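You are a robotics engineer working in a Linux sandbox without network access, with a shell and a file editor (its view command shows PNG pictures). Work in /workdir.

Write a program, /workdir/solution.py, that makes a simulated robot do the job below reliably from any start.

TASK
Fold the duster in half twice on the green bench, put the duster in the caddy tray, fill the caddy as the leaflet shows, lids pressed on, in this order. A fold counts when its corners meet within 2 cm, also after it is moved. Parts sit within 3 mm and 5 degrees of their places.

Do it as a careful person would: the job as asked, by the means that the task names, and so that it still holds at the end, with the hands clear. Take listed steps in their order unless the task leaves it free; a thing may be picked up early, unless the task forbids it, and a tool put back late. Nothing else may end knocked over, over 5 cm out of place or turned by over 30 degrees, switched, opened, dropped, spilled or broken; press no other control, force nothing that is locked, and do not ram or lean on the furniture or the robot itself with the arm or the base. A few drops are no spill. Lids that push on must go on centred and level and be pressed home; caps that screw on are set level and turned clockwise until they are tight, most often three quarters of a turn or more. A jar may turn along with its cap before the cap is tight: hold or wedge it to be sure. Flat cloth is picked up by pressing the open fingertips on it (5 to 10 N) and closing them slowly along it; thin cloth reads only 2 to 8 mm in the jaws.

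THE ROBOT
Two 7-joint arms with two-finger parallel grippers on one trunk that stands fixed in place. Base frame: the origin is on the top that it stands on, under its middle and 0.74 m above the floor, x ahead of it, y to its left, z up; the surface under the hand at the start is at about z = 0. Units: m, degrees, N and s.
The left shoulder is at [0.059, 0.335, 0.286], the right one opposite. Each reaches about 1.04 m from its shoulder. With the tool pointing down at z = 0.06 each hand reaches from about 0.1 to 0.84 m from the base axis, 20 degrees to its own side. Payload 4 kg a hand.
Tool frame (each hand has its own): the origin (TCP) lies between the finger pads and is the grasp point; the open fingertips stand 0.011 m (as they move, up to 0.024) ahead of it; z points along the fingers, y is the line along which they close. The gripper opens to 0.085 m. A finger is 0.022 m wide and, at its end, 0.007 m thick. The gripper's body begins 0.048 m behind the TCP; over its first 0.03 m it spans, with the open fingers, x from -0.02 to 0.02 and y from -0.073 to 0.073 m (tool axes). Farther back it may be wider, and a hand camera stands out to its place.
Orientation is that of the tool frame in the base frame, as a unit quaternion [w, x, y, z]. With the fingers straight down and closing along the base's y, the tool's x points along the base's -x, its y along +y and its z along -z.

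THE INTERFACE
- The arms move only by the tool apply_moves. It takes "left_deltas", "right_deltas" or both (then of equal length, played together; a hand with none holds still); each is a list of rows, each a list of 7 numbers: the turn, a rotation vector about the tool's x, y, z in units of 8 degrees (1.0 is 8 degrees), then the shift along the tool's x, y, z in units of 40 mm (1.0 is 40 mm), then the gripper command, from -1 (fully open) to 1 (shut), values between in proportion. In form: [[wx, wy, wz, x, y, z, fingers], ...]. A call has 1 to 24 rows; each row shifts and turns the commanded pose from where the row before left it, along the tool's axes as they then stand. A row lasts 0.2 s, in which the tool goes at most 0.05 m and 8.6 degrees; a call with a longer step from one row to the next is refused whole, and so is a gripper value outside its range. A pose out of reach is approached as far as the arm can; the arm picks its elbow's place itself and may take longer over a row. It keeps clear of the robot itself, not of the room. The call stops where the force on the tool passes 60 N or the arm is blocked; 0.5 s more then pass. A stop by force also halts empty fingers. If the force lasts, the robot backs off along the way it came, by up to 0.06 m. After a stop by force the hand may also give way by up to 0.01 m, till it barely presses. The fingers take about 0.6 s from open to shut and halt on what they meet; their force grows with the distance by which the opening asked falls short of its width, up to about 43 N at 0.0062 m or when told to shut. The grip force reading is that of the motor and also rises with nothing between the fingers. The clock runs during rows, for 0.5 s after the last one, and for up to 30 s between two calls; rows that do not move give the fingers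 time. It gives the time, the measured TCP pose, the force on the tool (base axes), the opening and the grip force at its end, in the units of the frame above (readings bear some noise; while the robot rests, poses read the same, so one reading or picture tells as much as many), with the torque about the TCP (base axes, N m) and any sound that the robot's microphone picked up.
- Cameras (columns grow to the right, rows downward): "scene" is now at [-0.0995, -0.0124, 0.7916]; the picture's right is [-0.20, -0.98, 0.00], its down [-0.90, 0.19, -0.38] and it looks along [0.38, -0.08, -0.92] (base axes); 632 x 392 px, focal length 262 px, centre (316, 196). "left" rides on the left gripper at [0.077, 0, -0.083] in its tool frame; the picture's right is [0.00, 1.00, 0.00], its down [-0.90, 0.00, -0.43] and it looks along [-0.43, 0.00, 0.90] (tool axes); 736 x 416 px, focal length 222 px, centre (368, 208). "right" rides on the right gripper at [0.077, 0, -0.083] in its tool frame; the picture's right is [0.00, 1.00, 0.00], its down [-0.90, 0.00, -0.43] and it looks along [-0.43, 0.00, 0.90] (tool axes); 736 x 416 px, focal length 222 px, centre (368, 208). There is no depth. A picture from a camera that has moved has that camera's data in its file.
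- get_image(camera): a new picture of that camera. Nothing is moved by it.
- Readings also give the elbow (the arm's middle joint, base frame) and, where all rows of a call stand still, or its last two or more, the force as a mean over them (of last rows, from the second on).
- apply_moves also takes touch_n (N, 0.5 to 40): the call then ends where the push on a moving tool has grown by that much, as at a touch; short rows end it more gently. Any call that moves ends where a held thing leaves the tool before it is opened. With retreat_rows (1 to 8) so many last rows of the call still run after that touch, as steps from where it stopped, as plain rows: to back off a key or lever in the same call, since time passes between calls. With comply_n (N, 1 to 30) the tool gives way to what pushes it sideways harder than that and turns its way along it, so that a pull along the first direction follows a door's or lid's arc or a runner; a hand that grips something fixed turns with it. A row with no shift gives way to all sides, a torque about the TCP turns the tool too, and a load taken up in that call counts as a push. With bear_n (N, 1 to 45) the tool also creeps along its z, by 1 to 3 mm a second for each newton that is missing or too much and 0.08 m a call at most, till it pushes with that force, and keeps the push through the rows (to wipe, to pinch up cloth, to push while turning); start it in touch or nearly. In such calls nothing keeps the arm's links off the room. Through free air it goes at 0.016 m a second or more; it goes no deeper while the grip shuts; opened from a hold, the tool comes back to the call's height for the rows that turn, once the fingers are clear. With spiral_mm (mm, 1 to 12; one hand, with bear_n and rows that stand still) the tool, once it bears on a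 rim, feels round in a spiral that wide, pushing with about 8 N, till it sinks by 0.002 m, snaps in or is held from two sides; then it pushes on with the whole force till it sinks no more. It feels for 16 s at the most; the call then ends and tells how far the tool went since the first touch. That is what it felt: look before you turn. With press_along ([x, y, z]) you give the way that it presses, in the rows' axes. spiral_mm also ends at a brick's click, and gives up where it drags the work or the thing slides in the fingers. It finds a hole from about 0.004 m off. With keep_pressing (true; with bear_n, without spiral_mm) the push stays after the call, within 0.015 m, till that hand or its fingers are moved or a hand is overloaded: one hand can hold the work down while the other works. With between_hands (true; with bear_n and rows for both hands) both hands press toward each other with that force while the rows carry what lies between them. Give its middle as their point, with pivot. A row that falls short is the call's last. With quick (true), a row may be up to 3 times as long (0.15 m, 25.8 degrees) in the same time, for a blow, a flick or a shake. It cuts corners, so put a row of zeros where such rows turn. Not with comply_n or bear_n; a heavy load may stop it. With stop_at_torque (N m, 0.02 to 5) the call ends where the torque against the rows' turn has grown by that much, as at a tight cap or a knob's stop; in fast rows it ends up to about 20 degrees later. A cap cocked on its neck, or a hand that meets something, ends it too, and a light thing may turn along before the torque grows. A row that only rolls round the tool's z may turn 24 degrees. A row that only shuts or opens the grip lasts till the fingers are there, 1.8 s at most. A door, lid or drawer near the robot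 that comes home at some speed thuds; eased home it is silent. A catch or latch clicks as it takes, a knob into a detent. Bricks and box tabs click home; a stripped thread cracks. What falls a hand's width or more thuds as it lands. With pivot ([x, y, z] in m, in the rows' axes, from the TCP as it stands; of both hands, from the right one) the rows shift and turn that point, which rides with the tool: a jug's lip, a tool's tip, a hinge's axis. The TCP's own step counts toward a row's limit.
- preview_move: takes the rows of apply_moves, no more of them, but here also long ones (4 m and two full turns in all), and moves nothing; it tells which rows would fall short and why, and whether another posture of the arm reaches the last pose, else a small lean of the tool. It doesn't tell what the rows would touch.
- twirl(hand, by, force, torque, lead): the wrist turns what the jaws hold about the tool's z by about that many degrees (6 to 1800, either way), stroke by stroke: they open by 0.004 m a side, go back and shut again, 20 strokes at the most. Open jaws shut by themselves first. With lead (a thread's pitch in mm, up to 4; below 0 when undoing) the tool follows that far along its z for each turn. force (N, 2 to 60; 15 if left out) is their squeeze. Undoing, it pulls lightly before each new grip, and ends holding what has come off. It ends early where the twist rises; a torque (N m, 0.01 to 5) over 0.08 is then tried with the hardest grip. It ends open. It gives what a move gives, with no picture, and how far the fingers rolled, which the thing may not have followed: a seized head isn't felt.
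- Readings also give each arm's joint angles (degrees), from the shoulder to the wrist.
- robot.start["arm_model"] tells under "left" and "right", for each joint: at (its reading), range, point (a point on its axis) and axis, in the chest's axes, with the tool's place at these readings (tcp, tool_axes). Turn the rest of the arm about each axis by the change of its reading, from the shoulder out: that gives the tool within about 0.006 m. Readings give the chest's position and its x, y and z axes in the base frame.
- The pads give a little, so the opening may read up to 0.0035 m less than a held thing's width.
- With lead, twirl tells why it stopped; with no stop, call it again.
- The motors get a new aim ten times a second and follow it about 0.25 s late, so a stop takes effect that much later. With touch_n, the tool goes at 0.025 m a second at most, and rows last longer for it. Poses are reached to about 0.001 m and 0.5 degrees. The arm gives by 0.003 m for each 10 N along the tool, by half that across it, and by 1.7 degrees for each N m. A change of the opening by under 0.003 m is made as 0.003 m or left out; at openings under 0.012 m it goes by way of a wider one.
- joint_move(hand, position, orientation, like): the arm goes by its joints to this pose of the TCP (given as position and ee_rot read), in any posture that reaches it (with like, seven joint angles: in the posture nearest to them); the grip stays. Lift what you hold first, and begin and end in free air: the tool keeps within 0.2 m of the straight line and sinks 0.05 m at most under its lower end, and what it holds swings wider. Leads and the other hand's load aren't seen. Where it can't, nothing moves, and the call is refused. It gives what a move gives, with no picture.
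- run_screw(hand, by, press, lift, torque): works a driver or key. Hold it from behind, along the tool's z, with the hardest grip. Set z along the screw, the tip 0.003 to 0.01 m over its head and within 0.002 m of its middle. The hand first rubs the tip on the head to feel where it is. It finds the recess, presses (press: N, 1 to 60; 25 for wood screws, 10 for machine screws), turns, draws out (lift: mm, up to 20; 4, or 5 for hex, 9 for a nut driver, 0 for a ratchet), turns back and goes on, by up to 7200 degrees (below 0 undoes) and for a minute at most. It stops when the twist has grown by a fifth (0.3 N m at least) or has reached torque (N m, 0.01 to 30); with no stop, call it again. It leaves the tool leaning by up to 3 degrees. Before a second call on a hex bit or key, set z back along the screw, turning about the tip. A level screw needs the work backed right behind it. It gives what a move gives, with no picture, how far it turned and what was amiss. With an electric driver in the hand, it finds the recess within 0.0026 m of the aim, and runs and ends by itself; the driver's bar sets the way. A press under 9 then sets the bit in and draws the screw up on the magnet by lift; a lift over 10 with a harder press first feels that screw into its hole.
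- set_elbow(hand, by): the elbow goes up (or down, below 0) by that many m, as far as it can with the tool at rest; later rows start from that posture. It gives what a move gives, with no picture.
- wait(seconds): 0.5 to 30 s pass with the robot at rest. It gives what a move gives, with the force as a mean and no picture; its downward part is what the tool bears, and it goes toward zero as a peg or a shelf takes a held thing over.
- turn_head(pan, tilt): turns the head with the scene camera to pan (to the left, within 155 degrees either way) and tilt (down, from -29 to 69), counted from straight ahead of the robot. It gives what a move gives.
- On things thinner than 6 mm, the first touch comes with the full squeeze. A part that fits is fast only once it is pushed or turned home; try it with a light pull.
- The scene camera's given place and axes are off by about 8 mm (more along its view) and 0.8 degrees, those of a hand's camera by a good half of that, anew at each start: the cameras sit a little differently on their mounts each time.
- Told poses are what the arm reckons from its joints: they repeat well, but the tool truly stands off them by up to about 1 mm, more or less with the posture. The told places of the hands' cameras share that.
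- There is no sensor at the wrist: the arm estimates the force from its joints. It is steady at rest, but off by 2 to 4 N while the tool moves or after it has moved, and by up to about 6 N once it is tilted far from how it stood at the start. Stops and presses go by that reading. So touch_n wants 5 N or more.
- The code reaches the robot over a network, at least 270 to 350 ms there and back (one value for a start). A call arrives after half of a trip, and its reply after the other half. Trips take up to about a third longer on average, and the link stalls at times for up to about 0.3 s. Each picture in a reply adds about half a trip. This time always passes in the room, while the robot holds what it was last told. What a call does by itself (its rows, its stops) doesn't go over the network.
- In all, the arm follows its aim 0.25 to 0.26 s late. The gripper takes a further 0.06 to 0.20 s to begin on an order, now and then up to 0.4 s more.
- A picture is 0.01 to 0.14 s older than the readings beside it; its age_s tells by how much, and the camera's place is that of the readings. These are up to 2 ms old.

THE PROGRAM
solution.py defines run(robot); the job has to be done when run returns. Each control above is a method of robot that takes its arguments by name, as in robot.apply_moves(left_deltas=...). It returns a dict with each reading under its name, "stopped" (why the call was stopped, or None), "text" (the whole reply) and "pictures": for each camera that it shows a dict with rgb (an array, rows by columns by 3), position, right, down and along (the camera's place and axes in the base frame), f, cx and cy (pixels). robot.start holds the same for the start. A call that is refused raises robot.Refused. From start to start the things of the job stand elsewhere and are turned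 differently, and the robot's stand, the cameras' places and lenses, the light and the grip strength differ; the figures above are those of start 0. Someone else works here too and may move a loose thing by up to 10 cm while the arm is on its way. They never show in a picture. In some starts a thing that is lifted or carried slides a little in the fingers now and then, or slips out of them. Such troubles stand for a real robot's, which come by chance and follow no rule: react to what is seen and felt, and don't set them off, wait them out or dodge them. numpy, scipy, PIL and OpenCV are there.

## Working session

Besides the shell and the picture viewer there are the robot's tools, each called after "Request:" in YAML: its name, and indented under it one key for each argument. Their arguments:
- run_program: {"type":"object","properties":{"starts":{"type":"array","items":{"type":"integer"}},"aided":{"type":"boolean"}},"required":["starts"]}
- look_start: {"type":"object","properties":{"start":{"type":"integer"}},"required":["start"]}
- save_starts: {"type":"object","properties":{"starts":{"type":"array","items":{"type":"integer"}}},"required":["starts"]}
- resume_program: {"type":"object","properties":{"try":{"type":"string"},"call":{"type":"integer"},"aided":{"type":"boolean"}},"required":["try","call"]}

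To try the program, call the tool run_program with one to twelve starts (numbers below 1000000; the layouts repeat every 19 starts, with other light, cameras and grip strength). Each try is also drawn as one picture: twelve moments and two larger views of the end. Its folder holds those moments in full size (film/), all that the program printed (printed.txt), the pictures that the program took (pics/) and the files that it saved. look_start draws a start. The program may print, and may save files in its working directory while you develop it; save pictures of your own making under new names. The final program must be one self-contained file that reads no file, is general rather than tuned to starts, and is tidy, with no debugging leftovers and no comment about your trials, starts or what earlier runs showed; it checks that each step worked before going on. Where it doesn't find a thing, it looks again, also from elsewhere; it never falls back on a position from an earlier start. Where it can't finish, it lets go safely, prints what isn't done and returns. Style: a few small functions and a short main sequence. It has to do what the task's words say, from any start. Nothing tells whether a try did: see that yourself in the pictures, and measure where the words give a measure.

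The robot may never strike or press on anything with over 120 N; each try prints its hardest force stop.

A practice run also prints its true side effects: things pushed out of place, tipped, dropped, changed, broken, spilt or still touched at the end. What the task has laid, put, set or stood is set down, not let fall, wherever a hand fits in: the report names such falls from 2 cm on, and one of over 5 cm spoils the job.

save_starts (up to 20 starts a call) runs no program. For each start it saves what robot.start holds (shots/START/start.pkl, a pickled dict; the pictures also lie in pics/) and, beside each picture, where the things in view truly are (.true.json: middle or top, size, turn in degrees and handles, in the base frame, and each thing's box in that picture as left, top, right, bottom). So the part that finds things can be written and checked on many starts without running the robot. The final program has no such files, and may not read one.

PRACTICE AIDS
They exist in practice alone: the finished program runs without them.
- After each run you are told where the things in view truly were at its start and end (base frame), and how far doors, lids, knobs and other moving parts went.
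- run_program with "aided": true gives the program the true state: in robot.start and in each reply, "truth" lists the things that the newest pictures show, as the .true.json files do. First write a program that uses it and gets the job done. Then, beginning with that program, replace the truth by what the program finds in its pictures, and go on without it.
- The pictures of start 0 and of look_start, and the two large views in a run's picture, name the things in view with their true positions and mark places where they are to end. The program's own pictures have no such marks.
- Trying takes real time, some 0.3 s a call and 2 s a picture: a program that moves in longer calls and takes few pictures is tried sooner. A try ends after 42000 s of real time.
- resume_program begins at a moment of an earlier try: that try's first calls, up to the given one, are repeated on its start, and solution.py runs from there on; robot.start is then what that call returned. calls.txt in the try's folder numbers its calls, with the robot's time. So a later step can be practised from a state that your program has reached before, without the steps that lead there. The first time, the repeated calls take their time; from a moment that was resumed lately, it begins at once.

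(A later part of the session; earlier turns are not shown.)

View /workdir/v/a.png

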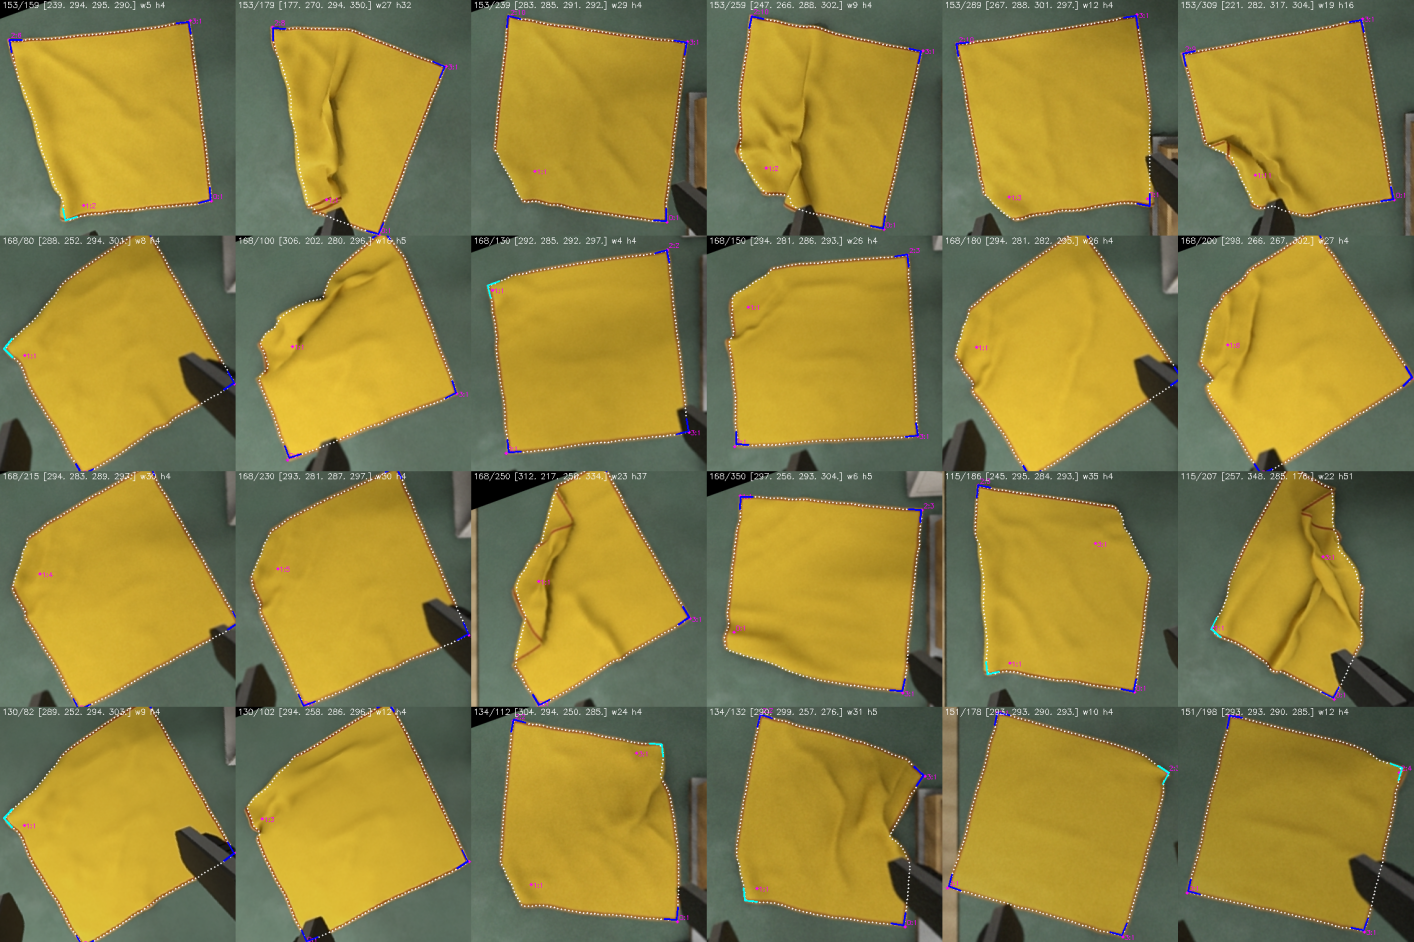

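```bash
cd /workdir; cat > dev/t_gap.py <<'E'
import sys,re,glob,numpy as np
rows=[]
for run in sorted(sum([glob.glob(f'/workdir/runs/{x}_start*') for x in sys.argv[1:]],[])):
    L=open(run+'/log.txt').read().splitlines(); name=run.split('/')[-1].replace('_start','/')
    idx=[i for i,l in enumerate(L) if 'hung' in l]
    if len(idx)<2: continue
    def arr(l): return np.array(eval(re.findall(r'\[\[.*\]\]',l)[-1]),float)
    laid1=arr(L[idx[0]+1]); v2=next(l for l in L[idx[0]:] if 'VIEW' in l)
    if ' L 2 ' not in v2: continue
    z=np.array(eval(re.search(r' z(\[.*?\])',v2)[1]))
    # fold 1: pairs
    D=np.linalg.norm(laid1[:,None,:2]-laid1[:,:2],axis=2); l=np.argsort(-laid1[:,0]); Lp,Rp=l[:2],l[2:]
    b=np.array([np.cos(np.radians(135)),np.sin(np.radians(135))]); a=np.array([np.cos(np.radians(45)),np.sin(np.radians(45))])
    hung1=arr(L[idx[0]]); pin=arr(next(l for l in L[idx[0]::-1] if 'pinched' in l))
    # which half is on top: by z in the view
    far=pin[:,0]>pin[:,0].mean(); top=far if z[far].sum()>z[~far].sum() else ~far
    o=[ (laid1[[k for k in P if top[k]][0],:2]-laid1[[k for k in P if not top[k]][0],:2]) for P in (Lp,Rp)] if top[Lp].sum()==1 else [np.full(2,np.nan)]*2
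    v4=[l for l in L[idx[1]:] if 'VIEW' in l][:2]
    if '[[' not in v4[0] or 'laid' not in L[idx[1]+1]: continue
    C=arr(v4[0]); order=np.argsort(C[:,2]+.01*arr(L[idx[1]+1])[:,2])
    tp=[k for k in range(4) if top[k]]
    # layers: the two top corners of fold 1 are outermost
    P=Lp if C[Lp,2].sum()<C[Rp,2].sum() else Rp; Q=Rp if P is Lp else Lp
    lay=[[k for k in P if top[k]],[k for k in P if not top[k]],[k for k in Q if not top[k]],[k for k in Q if top[k]]]
    if any(len(x)!=1 for x in lay): continue
    lay=[x[0] for x in lay]; E=C[lay,:2]-C[lay[2],:2]
    T=arr(v4[1])[lay] if len(v4)>1 and '[[' in v4[1] and ' L 4 ' in v4[0] else None
    gap=lambda C:round(np.linalg.norm(C[:,None]-C,axis=2).max())
    used=''.join(re.findall(r'ACT ([SsTPHr])','\n'.join(L[:idx[1]])))
    w=re.findall(r'\[([0-9., ]*)\]',next(l for l in L[idx[1]::-1] if 'pinched' in l))[1]
    print(name,used.ljust(4),'F1',[(round(v@a),round(v@b)) for v in o if not np.isnan(v[0])],'F2',E[[0,1,3]].astype(int).tolist(),gap(C),*(['tray',(T[[0,1,3],:2]-T[2,:2]).astype(int).tolist(),gap(T)] if T is not None else []))
E
python3 dev/t_gap.py 041 042 044 045 048 049 050 063 | sed 's/, /,/g'
```

```text
042/381 SS   F1 [(1,3),(4,2)] F2 [[16,1],[1,-5],[2,-2]] 16 tray [[16,17],[3,8],[4,-1]] 23
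042/383      F1 [(6,4),(18,-18)] F2 [[0,2],[12,-2],[12,-15]] 22 tray [[0,5],[8,3],[8,-15]] 22
042/392 s    F1 [(-10,1),(-6,2)] F2 [[40,-8],[-2,-3],[-1,3]] 42 tray [[15,7],[-2,0],[3,2]] 18
042/396 s    F1 [(-5,1),(-7,0)] F2 [[12,0],[-2,-1],[-1,2]] 14 tray [[9,5],[-2,2],[0,0]] 11
042/402 S    F1 [(-8,-4),(-4,-1)] F2 [[14,-3],[1,0],[1,3]] 14 tray [[10,2],[1,3],[3,-1]] 10
042/411 SS   F1 [(-4,6),(-6,5)] F2 [[14,5],[2,2],[0,5]] 15 tray [[12,9],[2,6],[2,3]] 15
042/415 sssS F1 [(-6,5),(-4,4)] F2 [[31,-6],[-1,3],[3,6]] 33 tray [[17,10],[-1,4],[6,4]] 20
042/417 ssS  F1 [(-1,-1),(1,4)] F2 [[17,5],[1,2],[3,2]] 18 tray [[14,9],[1,3],[4,0]] 17
042/430 SsHHss F1 [(0,4),(2,6)] F2 [[17,4],[0,-2],[55,6]] 56
048/118      F1 [(-1,-2),(-4,2)] F2 [[13,-3],[2,-4],[5,5]] 13 tray [[12,10],[2,4],[4,1]] 16
048/124 r    F1 [(2,1),(0,3)] F2 [[39,12],[30,14],[22,18]] 41
048/126 sS   F1 [(1,-1),(4,6)] F2 [[13,-3],[3,-4],[4,-2]] 13 tray [[8,6],[1,1],[3,2]] 10
048/127      F1 [(-4,1),(-3,3)] F2 [[14,-1],[3,-3],[4,6]] 14 tray [[10,6],[2,3],[3,2]] 12
048/145 SsS  F1 [(-5,2),(-4,2)] F2 [[24,8],[0,-1],[-1,1]] 27 tray [[21,7],[-1,2],[3,-1]] 25
048/164 sSr  F1 [(3,3),(5,5)] F2 [[27,13],[-2,-8],[12,2]] 36 tray [[23,18],[-3,-1],[9,4]] 34
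049/132 PP   F1 [(9,2),(6,-2)] F2 [[14,-1],[4,-6],[13,-2]] 15 tray [[12,16],[4,8],[10,-1]] 20
050/126 P    F1 [(8,3),(4,-1)] F2 [[15,2],[5,-6],[6,1]] 15 tray [[9,5],[2,-3],[4,0]] 11
050/130 PSS  F1 [(-10,7),(-13,-9)] F2 [[27,11],[0,0],[6,5]] 29 tray [[21,16],[-1,2],[8,3]] 26
050/149 P    F1 [(11,2),(4,-1)] F2 [[8,-3],[-1,-9],[5,0]] 13 tray [[7,6],[0,-3],[5,-1]] 11
050/170 P    F1 [(9,2),(8,2)] F2 [[18,1],[3,-7],[17,5]] 19
063/115 PsTS F1 [(-8,3),(-11,4)] F2 [[20,10],[-1,5],[-1,5]] 25 tray [[14,12],[-1,7],[2,4]] 23
063/130 PT   F1 [(6,4),(5,-4)] F2 [[12,-1],[2,-8],[10,-2]] 12 tray [[10,14],[1,3],[8,-2]] 17
063/134 PT   F1 [(-6,1),(-5,4)] F2 [[15,1],[4,2],[1,2]] 15 tray [[12,6],[5,6],[3,2]] 14
063/145 P    F1 [(8,5),(6,-1)] F2 [[15,2],[2,-8],[13,1]] 16 tray [[14,10],[1,-3],[11,-3]] 18
063/151 PTT  F1 [(2,4),(0,7)] F2 [[15,10],[2,1],[7,8]] 20 tray [[13,12],[0,2],[7,2]] 19
063/164 PS   F1 [(-5,4),(-6,3)] F2 [[17,3],[0,-2],[0,3]] 18 tray [[12,9],[-1,2],[1,2]] 17
063/170 PsS  F1 [(1,3),(4,4)] F2 [[13,3],[1,-3],[3,-1]] 14 tray [[8,20],[0,10],[3,2]] 22
063/183 PT   F1 [(5,5),(4,1)] F2 [[15,3],[3,-7],[34,-9]] 36
```

```bash
cd /workdir; cat >> dev/t_gap.py <<'E'
    if __import__('os').environ.get('MORE'):
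        pin2=arr(next(l for l in L[idx[1]::-1] if 'pinched' in l))[lay]; H=arr(L[idx[1]])[lay]; La=arr(L[idx[1]+1])[lay]
        u=pin2[:2,:2].mean(0)-pin2[2:,:2].mean(0); u/=np.linalg.norm(u)
        print('      >',name,'pin',np.abs(pin2[:,:2]@u).round().astype(int).tolist(),w,'hung z',H[:,2].astype(int).tolist(),'x',H[:,0].astype(int).tolist(),'y',H[:,1].astype(int).tolist(),'laid',La[:,0].astype(int).tolist(),La[:,1].astype(int).tolist())
E
MORE=1 python3 dev/t_gap.py 048 049 050 063 | grep '>' | sed 's/, /,/g; s/^ *> //'; grep -A14 "VIEW 154" runs/063_start183/log.txt | cut -c9-170
```

```text
048/118 pin [132,134,130,133] 0.0056,0.006 hung z [32,26,26,33] x [14,14,0,-5] y [18,16,18,25] laid [-123,-134,-136,-131] [24,23,26,32]
048/124 pin [111,111,125,110] 0.0039,0.0031 hung z [50,49,26,51] x [1,-3,-8,-10] y [16,23,19,40] laid [-97,-105,-136,-114] [37,39,25,43]
048/126 pin [130,131,132,116] 0.004,0.0032 hung z [37,31,28,36] x [19,-1,-2,-8] y [16,18,22,22] laid [-119,-128,-131,-127] [26,25,29,27]
048/127 pin [131,134,131,134] 0.006,0.0056 hung z [32,27,26,34] x [14,15,4,-3] y [18,17,17,25] laid [-122,-133,-135,-131] [22,20,23,29]
048/145 pin [116,130,128,131] 0.0044,0.0036 hung z [47,28,31,36] x [10,4,-6,-15] y [24,18,14,18] laid [-107,-133,-132,-133] [33,24,25,26]
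048/164 pin [114,131,120,111] 0.0036,0.004 hung z [51,30,30,41] x [18,2,1,0] y [32,18,16,14] laid [-101,-131,-128,-117] [41,21,28,30]
049/132 pin [133,131,129,117] 0.0041,0.0041 hung z [31,30,26,39] x [16,15,2,-5] y [18,16,23,19] laid [-121,-130,-135,-121] [28,23,29,27]
050/126 pin [131,129,133,128] 0.0035,0.004 hung z [31,30,26,36] x [17,13,-4,-15] y [21,16,21,24] laid [-122,-132,-137,-131] [28,20,26,27]
050/130 pin [116,133,132,135] 0.0036,0.0039 hung z [45,24,25,34] x [19,3,-6,-24] y [25,21,16,19] laid [-111,-138,-138,-132] [34,23,23,28]
050/149 pin [134,131,129,120] 0.0053,0.0033 hung z [31,32,30,40] x [14,12,-3,-13] y [19,17,24,25] laid [-120,-128,-128,-122] [28,22,32,31]
050/170 pin [133,127,131,116] 0.0041,0.0035 hung z [34,32,29,50] x [14,12,-5,-18] y [27,21,29,35] laid [-114,-129,-131,-114] [38,30,37,41]
063/115 pin [112,124,128,133] 0.0041,0.0035 hung z [47,32,40,37] x [10,-6,-25,-28] y [24,26,17,24] laid [-112,-134,-133,-134] [28,23,18,23]
063/130 pin [135,130,128,117] 0.0045,0.0039 hung z [31,27,27,40] x [12,11,-5,-12] y [23,12,24,24] laid [-119,-129,-130,-120] [35,28,36,34]
063/134 pin [125,132,132,135] 0.0043,0.0031 hung z [35,30,30,34] x [2,1,-13,-13] y [18,23,18,23] laid [-120,-131,-135,-134] [24,25,23,25]
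063/145 pin [134,130,130,113] 0.0048,0.0032 hung z [31,28,26,42] x [10,8,-4,-13] y [23,16,22,23] laid [-118,-132,-134,-120] [32,22,30,31]
063/151 pin [135,134,128,126] 0.0056,0.0032 hung z [31,26,29,36] x [14,13,-11,-16] y [23,16,12,23] laid [-121,-134,-135,-129] [31,22,21,29]
063/164 pin [129,134,130,134] 0.0044,0.0048 hung z [32,30,30,33] x [13,7,-6,-6] y [16,22,18,23] laid [-114,-131,-132,-132] [31,26,27,31]
063/170 pin [131,134,132,127] 0.0041,0.0035 hung z [35,31,31,37] x [6,-9,-11,-15] y [24,21,22,20] laid [-120,-131,-133,-130] [33,27,30,29]
063/183 pin [134,131,129,114] 0.0041,0.0029 hung z [32,30,29,63] x [12,10,-9,-13] y [33,23,27,19] laid [-121,-132,-135,-101] [37,27,34,24]
VIEW 154 t 312 L 2 [383,444] [147,297,147,291] bl [1,4,3,1] w 4 hem 5 open 0.51 GAP [7,5] z[2,1,1,3]
  leans [3, 6]
  agree 1.0
  shut 166 [(0.0029, 6)]
  lifted 0.0029
  shut 173 [(0.0041, 3)]
  lifted 0.0041
    pinched 175 [0.0041, 0.0029] [[78,112,3],[79,107,1],[-111,-70,1],[-102,-58,4]]
    hung 178 [0.0041, 0.0029] [[12,33,32],[10,23,30],[-9,27,29],[-13,19,63]]
    laid 180 [0.0041, 0.0029] [[-121,37,1],[-132,27,1],[-135,34,2],[-101,24,8]]
VIEW 189 t 396 L None [345,325] [149,161,143,152] bl [9,6,6,3] w 1 hem 35 open 0.27 GAP 36 [[15,3,1],[3,-7,1],[0,0,2],[34,-9,8]]
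  drag [269,396] [280,560]
  agree 0.99
    slid 203 [0.0] [[6,16,0],[-8,7,2],[-8,14,4],[22,-1,9]]
VIEW 210 t 425 L None [327,485] [148,162,144,151] bl [9,6,5,4] w 1 hem 35 open 0.28 GAP 35 [[15,1,1],[1,-7,1],[0,0,2],[31,-16,8]]
```

```bash
cd /workdir && wc -l src/*.py && cat src/85_cloth.py
```

```text
   120 src/10_geom.py
   117 src/20_arm.py
   252 src/30_rig.py
   117 src/40_see.py
   141 src/45_shape.py
    83 src/50_caddy.py
   157 src/55_parts.py
   157 src/60_plan.py
   176 src/70_fill.py
   250 src/80_cloth_see.py
   489 src/85_cloth.py
    66 src/90_main.py
  2125 total


# ---------------------------------------------------------------- handling the duster

TRAY = np.array([0, 0.079, 0.018])    # the middle of the tray's floor on the caddy


def beside(rig, x, y):
    """A place on the bench: x ahead of the robot, y to the left of the caddy's middle."""
    return np.array([x, rig.room.board[1, 3] + y, 0])


def on_bench(rig, view):
    return ground(rig, view.middle[None])[0] == 0


def over_tray(rig, points):
    return (np.abs(apply(inv(rig.room.caddy), points) - TRAY)[..., :2] < 0.108).all()


def stand_back(rig, y):
    rig.travel("right", pose(apply(rig.room.board, (-0.04, y, 0.2)), downward(-120)))


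def stand_aside(rig):
    rig.travel("left", pose(beside(rig, 0.42, 0.5) + 0.25 * Z, downward(250, 25)))


def overview(rig, middle):
    """Look at the whole duster from two places above it."""
    stand_back(rig, min(0.05, middle[1] - rig.room.board[1, 3] - 0.33))
    rig.jaws({"left": FULL_OPEN})
    for _ in range(3):
        spots = [level(middle, 0.25) + (-0.025, y, 0) for y in (-0.06, 0.06)]
        pictures = []
        for spot in sorted(spots, key=lambda spot: norm(spot - rig.tool("left")[:3, 3])):
            rig.travel("left", pose(spot.clip((0.3, -1, 0), (0.48, 1, 1)), downward(200, -15)))
            pictures.append(look(rig, "left"))
        view = TopView(pictures, middle)
        if over_tray(rig, view.middle):
            view = TopView(pictures, middle, height=0.022)
        if view.whole:
            return view
        middle = view.middle
    raise Trouble("the duster is partly hidden")


def holding(rig, holds, square=False):
    """Poses for a series of holds. The hands keep their slants, so they do not twist the cloth that they grip."""
    stances, shortfall = rig.stances(holds, square)
    if shortfall > 0.015:
        raise NoRoom("the hands have no room there")
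    return stances


def upright(rig, tips, yaws, square=False):
    """The poses that put the fingertips of the left hand, or of both, on these points from above."""
    return holding(rig, [{hand: (tip, yaw, 0, 0) for hand, tip, yaw in zip(HANDS, tips, yaws)}], square)[0]


def facing(line):
    """The yaw at which the left hand's fingers close across a line."""
    return (bearing(line) - 35) % 180 + 125


def abreast(middle, height, line, close, tilt=0):
    """A hold for both hands at the ends of a line from the right one to the left one. Close together, both cameras stand outside.

    A tilt moves the wrists to the right of that line."""
    left, right = level(middle, height) + np.outer([0.5, -0.5], line)
    if close:
        return {"left": (left, bearing(line) + 180, 6, -tilt), "right": (right, bearing(line), 6, tilt)}
    return {"left": (left, bearing(line) + 180, 3, -tilt), "right": (right, bearing(line) + 180, -3, -tilt)}


def tips_of(rig, hands=HANDS):
    return np.array([apply(rig.tool(h), Z * fingertip(0)) for h in hands])


def carry(rig, stances, speed=0.1):
    """Move through these poses, and make sure that the cloth is still held."""
    rig.glide({h: [s[h] for s in stances] for h in stances[0]}, speed)
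    if min(rig.width(h) for h in stances[0]) < 0.0008:
        raise Trouble("the duster is not in the fingers")


def come_down(rig, view, grips, onward, opening):
    """Bring the fingertips down on the cloth, unless it has moved since it was seen."""
    low = {h: shifted(f, Z * (0.005 + 0.011 * abs(f[2, 0]))) for h, f in grips.items()}
    rig.jaws(dict.fromkeys(grips, min(opening, 0.025)))
    apart = {h: 0.03 * unit(level(f[:3, 3] - np.mean(list(grips.values()), axis=0)[:3, 3])) for h, f in grips.items()}
    rig.line_up({h: [shifted(low[h], 0.05 * Z + apart[h]), low[h], *(s[h] for s in onward)] for h in grips})
    hand = min(grips)
    close = TopView([look(rig, hand)], apply(grips[hand], Z * fingertip(0)), 0.04)
    agreement = np.mean((view.at(view.mask, close.points(np.argwhere(close.seen))) > 0.5) == close.mask[close.seen])
    log('  agree', round(agreement, 2))
    if agreement < 0.75:
        raise Trouble("the duster has moved")
    rig.jaws(dict.fromkeys(grips, opening))
    rig.glide({h: [low[h] @ pose(Z * (fingertip(0) - fingertip(opening)))] for h in grips}, 0.08)


def rub(rig, hands, opening, force, goals=None):
    """Press the fingertips on the cloth and close or open them slowly along it; the hands may meanwhile move to given poses."""
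    start, count = rig.command(hands[0]), round(abs(rig.opening[hands[0]] - opening) / 0.0045)
    rig.opening.update(dict.fromkeys(hands, opening))
    rows = {h: np.c_[np.zeros((count + 4, 6)), np.pad(np.linspace(start, rig.command(h), count), (3, 1), "edge")] for h in hands}
    for hand in goals or ():
        move = inv(rig.tool(hand)) @ goals[hand]
        rows[hand][4:-1, :6] = np.r_[Rotation.from_matrix(move[:3, :3]).as_rotvec(degrees=True) / 8, move[:3, 3] / 0.04] / (count - 1)
    with suppress(Slipped):    # layers that shift between the fingers
        rig.play(rows, bear_n=force)


def shut_on(rig, hands, force, goals=None):
    rub(rig, hands, 0, force, goals)
    rig.play(dict.fromkeys(hands, [[0] * 6 + [1]]))
    log('  shut', rig.robot.n, [(rig.width(h), round(angle_between(rig.tool(h)[:3, 2], -Z))) for h in hands])
    if min(rig.width(h) for h in hands) < 0.0008:
        raise Trouble("the fingers closed on nothing")


def on_top(rig, hands, force):
    """The reading at which hands that now touch nothing will press with this force."""
    return force + max(0, *(-rig.force(h) @ rig.tool(h)[:3, 2] for h in hands))


def pinch(rig, view, grips, onward):
    """Bring the open fingertips down to the cloth and take hold of it."""
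    come_down(rig, view, grips, onward, 0.045)
    shut_on(rig, list(grips), 8)
    cnote(rig, 'pinched', grips)


def release(rig, stances, opening=0.016):
    """Open the fingers a little and move them off the cloth through these poses."""
    rig.jaws(dict.fromkeys(stances[0], opening), 3)
    try:
        rig.glide({h: [s[h] for s in stances] for h in stances[0]}, 0.05)
    except Slipped:    # cloth that still leant on a finger
        rig.glide({h: [s[h] for s in stances[-2:]] for h in stances[0]}, 0.05)


def stepped(stance, *steps):
    return [{hand: shifted(frame, step) for hand, frame in stance.items()} for step in steps]


def drag_along(rig, view, spot, goal):
    """Press the shut fingertips on the cloth and draw it along the bench."""
    if ground(rig, spot[None])[0] > 0:
        raise NoRoom("that part of the duster is not on the bench")
    start, end = (upright(rig, [level(p, 0.001)], [facing(spot - view.middle)]) for p in (spot, goal))
    come_down(rig, view, start, [end], 0)
    rig.play({"left": [[0] * 6 + [1]] * 6}, bear_n=8)
    rig.glide({"left": [end["left"]]}, 0.09, bear_n=8)
    cnote(rig, 'slid', ['left'])
    rig.glide({"left": [shifted(rig.tool("left"), 0.07 * Z)]}, 0.08)


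def corner_on_top(rig, view):
    """Look closely at the far side of a heap for a corner that stands free on it."""
    pictures = []
    for y in (0.04, -0.01, -0.06):
        rig.travel("left", pose(level(view.middle, 0.1) + (0.02, y, 0), downward(190)))
        pictures.append(look(rig, "left"))
    return next((c for c in raised_corners(pictures) if c.point[0] > view.middle[0] and view.at(grown(view.mask, 6), c.point) > 0.5), None)


def peel(rig, corner):
    """Take a corner off the top of the heap, without what lies under it, and draw it out."""
    tip, inward = corner.point, unit(corner.sides.sum(axis=0))
    goal = beside(rig, rig.room.board[0, 3] + 0.245, 0.58)
    way, yaw = unit(level(goal - tip)), bearing(inward) % 360
    path = [(tip + 0.008 * inward + 0.05 * Z, yaw), (tip + 0.008 * inward - 0.012 * Z, yaw), (tip + 0.04 * Z, yaw),
            (level(tip + 0.04 * way, 0.09), (yaw + 215) / 2), (level(tip + 0.1 * way, 0.09), 215),
            (level(goal - 0.04 * way, 0.025), 215), (level(goal, 0.01), 215)]
    above, grip, *moves = holding(rig, [{"left": (*hold, 0, 0)} for hold in path])
    off = stepped(moves[-1], 0.012 * way, 0.02 * (way + Z), 0.02 * way + 0.06 * Z)
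    rig.jaws({"left": 0.04})
    rig.line_up({"left": [stance["left"] for stance in (above, grip, *moves, *off)]})
    rig.glide({"left": [grip["left"]]}, 0.04)
    rig.jaws({"left": 0}, 6)
    log('ACT P' + mm([rig.width('left') * 10]))
    cnote(rig, f'shut {mm(tip)} {yaw:.0f}', ['left'])
    carry(rig, moves, 0.08)
    release(rig, off)
    return goal - 0.16 * way


def draw_out(rig, view):
    """Draw the duster along by a corner, which pulls out what lies loose or trails under it. A heap is drawn away from the robot."""
    with suppress(NoRoom):
        if view.heaped and view.middle[0] < 0.46 and (corner := corner_on_top(rig, view)):
            return peel(rig, corner)
    goals = [beside(rig, *place) for place in ((0.65, 0.35), (0.65, 0.56), (0.28, 0.56), (0.26, 0.35), (0.28, 0.23), (0.42, 0.23))]
    choices = [(corner, goal, 1.6 if corner.hemmed else 0.6 + 0.4 * view.hemmed_at(corner.point)) for corner in view.corners for goal in goals]
    choices += [(view.corner_towards(unit(level(goal - view.middle))), goal, 0.3) for goal in goals]
    choices += [(corner, (corner.point + 0.12 * unit(corner.point - view.middle)).clip(beside(rig, 0.25, 0.215), beside(rig, 0.66, 0.58)), 1.6)
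                for corner in view.corners if corner.hemmed and view.open]

    def promise(corner, goal, worth):
        way = level(goal - corner.point)
        outward = np.interp(angle_between(way, corner.point - view.middle), [50 + 30 * view.heaped, 90], [1, 0])
        loose = 5 + 1000 * view.slack(corner) if view.open else 50 + 300 * view.heaped * unit(way)[0]
        return worth * outward * (loose + np.maximum(-view.folds() @ unit(way), 0).sum()) * min(norm(way), 0.24)

    for corner, goal, _ in sorted(choices, key=lambda choice: -promise(*choice))[:12]:
        with suppress(NoRoom):
            log('  drag', mm(corner.point[:2] - beside(rig, 0, 0)[:2]), mm(goal[:2] - beside(rig, 0, 0)[:2]))
            drag_along(rig, view, corner.point + 0.014 * unit(corner.sides.sum(axis=0)), goal)
            return level(goal) + 0.13 * unit(level(view.middle - goal))
    raise NoRoom("the duster is out of reach")


def hang(rig, view):
    """Lift the duster where the fingers have most room, till it falls open, and trail it onto the bench."""
    spots = view.points(np.argwhere(grown(view.mask, -12))[::50])
    spot = spots[np.argmax(rig.gaps(spots[:, None] * [1, 1, 0] + 0.05 * Z, 0).clip(max=0.045) - 0.02 * norm(beside(rig, 0.3, 0.4) - spots))]
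    spot = level(spot, ground(rig, spot[None])[0] + 0.04)
    trail = [(beside(rig, x, 0.41) + z * Z, 270, 0, 0) for x, z in ((0.26, 0.39), (0.27, 0.335), (0.56, 0.04), (0.6, 0.012))]
    above, *moves = (holding(rig, [{"left": hold}])[0] for hold in [(spot, 200, 0, 0), (level(spot, 0.15), 200, 0, 0), *trail])
    rig.jaws({"left": 0.035})
    rig.travel("left", above["left"], *(move["left"] for move in moves))
    rig.glide({"left": [shifted(above["left"], -0.055 * Z)]}, 0.015, touch_n=6)
    shut_on(rig, ["left"], 7)
    log('ACT H' + mm([rig.width('left') * 10]))
    carry(rig, moves[:2], 0.15)
    carry(rig, moves[2:], 0.12)
    release(rig, stepped(moves[-1], 0.06 * Z), 0.025)
    return beside(rig, 0.46, 0.4)


def edge_pairs(view, fussy):
    """Pairs of corners or of other points on one edge, for the left and the right hand. The best come first."""
    ends, pairs = [c for c in view.corners if c.hemmed], []
    if not (fussy and view.heaped):
        ends += view.hem_ends()
    for left, right in itertools.permutations(ends, 2):
        line, whole = left.point - right.point, left.hemmed and right.hemmed
        (a, a_in), (b, b_in) = left.sides_by(-line), right.sides_by(line)
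        if (0.115 + 0.015 * fussy < norm(line) < 0.31 and -10 < bearing(line) < 150 and max(angle_between([a, -b], -line)) < 40
                and a_in @ b_in > 0 and (whole or view.one_hem(left.point, right.point))):
            if (plain := view.plain(left, a, a_in) and view.plain(right, b, b_in)) or not fussy:
                pairs.append((abs(bearing(line) - 90) / 100 - 0.2 * a_in[0] - 2 * plain - whole - 6 * norm(line), left, right))
    return [pair[1:] for pair in sorted(pairs, key=lambda pair: pair[0])[:10]]


def stretch(rig, held, widest):
    """Part the hands until the cloth between them is taut; gives a span that is just short of that."""
    if not rig.glide({h: [frame] for h, frame in held(widest).items()}, 0.02, touch_n=7):
        return widest
    span = norm(np.subtract(*tips_of(rig))) - 0.008
    carry(rig, [held(span)])
    return span


def smooth_out(rig, hands, step):
    """Open the pinches on the bench, so that the fingertips wipe them flat."""
    rub(rig, hands, 0.045, on_top(rig, hands, 4), {h: shifted(rig.tool(h), step) for h in hands})
    with suppress(Slipped):
        rig.glide({h: [shifted(rig.tool(h), 0.02 * Z)] for h in hands}, 0.05)
    rig.glide({h: [raised(rig.tool(h), 0.085)] for h in hands}, 0.08)


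def turn_out(rig, view, fold, way, depth):
    """Lift the duster beside a tucked corner and sweep it inward, so that the bench turns the corner out; then draw it back."""
    inset, across = np.clip(2 * depth - 0.055, 0.024, 0.056), np.cross(Z, way)
    spots = level(fold) - inset * way + np.outer(sorted(np.arange(-0.04, 0.041, 0.002), key=abs), across)
    spot = spots[np.argmax(view.at(view.mask, spots[:, None] + np.outer([-0.03, 0.03], across)).min(axis=1))]
    height, sweep = inset + 0.016, 1.5 * inset + 0.011
    path = (0, 0), (0, height), (-0.4 * sweep, 0.55 * height), (-sweep, 0.008), (0.025, 0.008), (0.02, 0.005)
    if ground(rig, spot[None])[0] > 0:
        raise NoRoom("that part of the duster is not on the bench")
    grip, *moves = holding(rig, [{"left": (spot + out * way + z * Z, facing(way), 0, 0)} for out, z in path], square=True)
    pinch(rig, view, grip, moves)
    log(f'ACT T{depth * 1000:.0f}' + mm([rig.width('left') * 10]))
    carry(rig, moves[:1], 0.05)
    carry(rig, moves[1:3], 0.05)
    carry(rig, moves[3:], 0.05)
    smooth_out(rig, ["left"], 0 * way)
    return view.middle + 0.02 * way


def spread(rig, view, left, right):
    """Hang the duster up by two points near one edge, and lay it out flat.

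    If it is tucked under, it is laid on its other face, where the tucks fall open.
    Otherwise the hands go back a little at the end, so that the edge falls forward."""
    line, over = left.point - right.point, view.tucked_under
    sides = np.array([left.sides_by(-line), right.sides_by(line)])
    tips = np.array([level(left.point), level(right.point)]) + 0.02 * sides[:, 0] + 0.045 * sides[:, 1]
    whole, close, first = left.hemmed and right.hemmed, norm(tips[0] - tips[1]) < 0.125, norm(tips[0] - tips[1])
    first, widest = np.clip(first, 0.15 * whole, 0.244), 0.244
    yaws = np.array([bearing(line) + (bearing(side) - bearing(line) + 90) % 180 + 90 for side in sides[:, 0]]) - [0, 180 * close]
    way = heading(5 + 180 * over) * np.sign(np.cross(line, sides[:, 1].sum(axis=0))[2])
    start = np.minimum(beside(rig, 0.44, 0.455), (1, 0.305, 0)) - 0.195 * way
    landing = [(0.275, 0.03), (0.28, 0.012)] if over else [(0.275, 0.042), (0.272, 0.03), (0.247, 0.006)]

    def held(span, *path):
        return holding(rig, [abreast(start + gone * way, height, span * heading(95), close) for gone, height in path], square=len(path) > 1)

    def top(span):
        return held(span, (0, 0.282))[0]

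    def down(span):
        return [*(held(span, point)[0] for point in ((0.005, 0.242), (0.04, 0.217), (0.08, 0.187))), *held(span, (0.235, 0.055), *landing)]

    midway = holding(rig, [abreast((tips.mean(axis=0) + start) / 2, 0.19, first * unit(unit(line) + Y), close)])[0]
    up = [upright(rig, tips + 0.04 * Z, yaws), midway, top(first)]
    onward = [*up, top(widest), *down(widest), *stepped(down(widest)[-1], 0.025 * way)]
    pinch(rig, view, upright(rig, tips, yaws, square=True), onward)
    log('ACT', ('S' if whole else f's{first * 100:.0f}') + 'F' * over + f"{'+' if way[0] > 0 else '-'}" + mm([rig.width(h) * 10 for h in HANDS]))
    carry(rig, up, 0.12)
    moves = down(stretch(rig, top, widest) if first < widest - 0.01 else widest)
    cnote(rig, f'up {first:.3f} {way[0]:.0f}', HANDS)
    carry(rig, moves)
    if over:
        release(rig, stepped(moves[-1], 0.02 * way, 0.03 * way + 0.02 * Z, 0.03 * way + 0.07 * Z))
    else:
        smooth_out(rig, HANDS, 0.022 * way)
    return start + 0.18 * way


def halving(rig, tips, end, angle):
    """Poses that grip the cloth at both ends of a line across its middle, lift it, lay it down on its side, and leave it.

    It lands at a slant and is dragged to its end, so that its layers stay taut."""
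    middle, line, back = tips.mean(axis=0), tips[0] - tips[1], heading(angle + 90)
    start, close, turned = end + 0.19 * back, norm(line) < 0.135, norm(line) * heading(angle)
    trail = (0.19, 0.165, 17), (0.18, 0.142, 17), (0.125, 0.12, 17), (0.095, 0.096, 25), (0.04, 0.04, 35), (0, 0.013, 35)
    path = [(middle, 0, line, 0), (middle, 0.05, line, 0), ((middle + start) / 2, 0.17, line, 8),
            (start, 0.17, norm(line) * unit(line + turned), 17), *((end + left * back, height, turned, tilt) for left, height, tilt in trail)]
    grips, *moves = holding(rig, [abreast(*place, close, tilt) for *place, tilt in path], square=True)
    log('  leans', [round(np.degrees(np.arcsin(f[:3, 2] @ unit(line)))) for f in grips.values()])
    return grips, moves[:4], moves[4:], stepped(moves[-1], -0.022 * back, 0.02 * Z - 0.022 * back, 0.06 * Z)


def lay(rig, up, down, off):
    carry(rig, up)
    cnote(rig, 'hung', HANDS)
    carry(rig, down, 0.08)
    cnote(rig, 'laid', HANDS)
    release(rig, off)


def fold_once(rig, view):
    """Fold the duster in half: pick it up by both ends of its middle line, and lay it down on its side."""
    ends, end = view.middle_line, np.minimum(beside(rig, 0.425, 0.4), (1, 0.243, 0))
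    grips, up, down, off = halving(rig, ends + np.outer([-0.02, 0.02], unit(ends[0] - ends[1])), end, 45)
    pinch(rig, view, grips, up + down + off)
    lay(rig, up, down, off)
    return end + 0.06 * heading(120)


def take_both_layers(rig, grips):
    """Pinch the doubled duster at its crease, and lift that to raise both layers into a ridge for the other hand."""
    def move(hand, height):
        rig.glide({hand: [shifted(grips[hand], height * Z)]}, 0.05)

    for hand, opening, least, forces in (("right", 0.045, 0.0022, (7, 10, 10)), ("left", 0.04, 0.0031, (5, 8, 10))):
        for force in forces:
            rig.jaws({hand: opening})
            if hand == "left":
                for step in (("right", 0.03), ("right", 0.003), ("left", 0.005)):
                    move(*step)
            shut_on(rig, [hand], force := on_top(rig, [hand], force))
            move(hand, 0.015)
            log('  lifted', rig.width(hand))
            if rig.width(hand) >= least:
                break
            log('ACT regrip' + hand[0])
            move(hand, 0.003)
            rub(rig, [hand], opening, force)
            move(hand, 0.04 if hand == "left" else 0.006)
        else:
            raise Trouble("the fingers hold only one layer of the duster")
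    cnote(rig, 'pinched', HANDS)


def fold_again(rig, view):
    """Fold the doubled duster across."""
    ends = (view.quad + np.roll(view.quad, -1, axis=0))[np.argsort(view.size)[2:]] / 2
    ends, end = ends[np.argsort(ends @ view.folds().sum(axis=0))], beside(rig, (rig.room.board[0, 3] + 0.39) / 2, 0.31)
    grips, up, down, off = halving(rig, ends + np.outer([-0.025, 0.012], unit(ends[0] - ends[1])), end, 88)
    come_down(rig, view, grips, up + down + off, 0.045)
    rig.glide({"left": [shifted(rig.tool("left"), 0.04 * Z)]}, 0.08)
    take_both_layers(rig, grips)
    lay(rig, up, down, off)
    return end + 0.06 * heading(170)


def stow(rig, view):
    """Draw the folded duster into the tray by the corner at which all its layers are joined."""
    corner = view.quad[np.argmax(view.quad @ view.folds().sum(axis=0))]
    way = unit(level(corner - view.middle))

    def held(point, height, angle, tilt):
        return {"right": (level(point, height), angle + 270, 0, -tilt)}

    path = (-0.1, 0.175, 0.09, -70, 20), (-0.08, 0.072, 0.09, -62, 25), (0.002, 0.031, 0.06, -34, 28), (0.05, 0.022, 0.031, -38, 25)
    grip, shut, *moves = holding(rig, [held(corner - 0.009 * way, 0, bearing(way), 5), held(corner - 0.027 * way, 0.005, bearing(way), 15),
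                                       held(corner, 0.03, bearing(way), 15),
                                       *(held(apply(rig.room.caddy, (x, y, 0)), *rest) for x, y, *rest in path)], square=True)
    off = stepped(moves[-1], 0.008 * heading(-45), 0.012 * heading(-45) + 0.02 * Z, 0.06 * Z)
    stand_aside(rig)
    come_down(rig, view, grip, moves + off, 0.042)
    shut_on(rig, ["right"], 5, shut)
    carry(rig, moves[:3], 0.08)
    carry(rig, moves[3:], 0.07)
    cnote(rig, 'laid', ["right"], 'right')
    release(rig, off)
    return apply(rig.room.caddy, TRAY)


def put_down(rig):
    """Lower whatever the fingers still hold, and let go of it."""
    with suppress(Trouble):
        if hands := [h for h in HANDS if rig.opening[h] == 0 and rig.width(h) > 0.0008]:
            if (drop := tips_of(rig, hands)[:, 2].min() - 0.012) > 0.003:
                rig.glide({h: [shifted(rig.tool(h), -drop * Z)] for h in hands}, 0.025, touch_n=6)
    for hand in HANDS:
        let_go(rig, hand)


def lift_open(rig, view, afresh):
    """Open the duster by lifting it: by one edge if there is one to be had, and else, to start afresh, by any spot."""
    if on_bench(rig, view) and not afresh:
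        for pair in edge_pairs(view, fussy=True) + edge_pairs(view, fussy=False):
            with suppress(NoRoom):
                return spread(rig, view, *pair)
    with suppress(NoRoom):
        return hang(rig, view)
    return draw_out(rig, view)


def flatten_and_fold(rig, view, attempt):
    """Drag the duster about and turn out its corners for as long as that helps, and fold it once it lies flat. Else lift it."""
    widest, idle, turns = view.area, 0, 0
    while on_bench(rig, view):
        if view.middle_line is not None and view.flaws <= (idle > 2) * (1 + (attempt > 8)):
            with suppress(NoRoom):
                return fold_once(rig, view)
        if idle > (2 if view.open and view.hem_depth < 0.02 else 0):
            break
        for tuck in view.tucks() if idle and turns < 6 else ():
            with suppress(NoRoom):
                view = overview(rig, turn_out(rig, view, *tuck))
                vnote(rig, view)
                widest, idle, turns = 0, 0, turns + 1
                break
        with suppress(NoRoom):
            view = overview(rig, draw_out(rig, view))
            vnote(rig, view)
        widest, idle = max(widest, view.area), 0 if view.area > widest + 0.03 else idle + 1
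    return lift_open(rig, view, afresh=attempt % 4 == 3 and not view.open)


def advance(rig, view, attempt):
    """Take the next step with the duster, going by how it lies. Gives where it should be afterwards."""
    if view.layers and on_bench(rig, view):
        with suppress(NoRoom):
            return stow(rig, view) if view.layers == 4 else fold_again(rig, view)
    return flatten_and_fold(rig, view, attempt)


def spot_duster(rig):
    """Roughly where the duster is, by the head's camera."""
    for pan in (None, 25, -25, 60, -60):
        if pan:
            rig.state = rig.robot.turn_head(pan=pan, tilt=66)
        with suppress(Trouble):
            return TopView([look(rig, "scene")], beside(rig, 0.42, 0.1), 0.65).middle
    raise Trouble("the duster is not in view")


def do_duster(rig, middle):
    """Spread the duster, fold it twice and put it in the tray; what is seen to have gone wrong is done again."""
    for attempt in range(24):
        try:
            middle, view = None, overview(rig, spot_duster(rig) if middle is None else middle)
            vnote(rig, view)
            if view.layers == 4 and over_tray(rig, view.quad):
                return
            middle = advance(rig, view, attempt)
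        except Trouble as trouble:
            log('TROUBLE', trouble)
            print(f"duster: {trouble}; trying again")
            put_down(rig)
    raise Trouble("the duster is not folded and in the tray")
```

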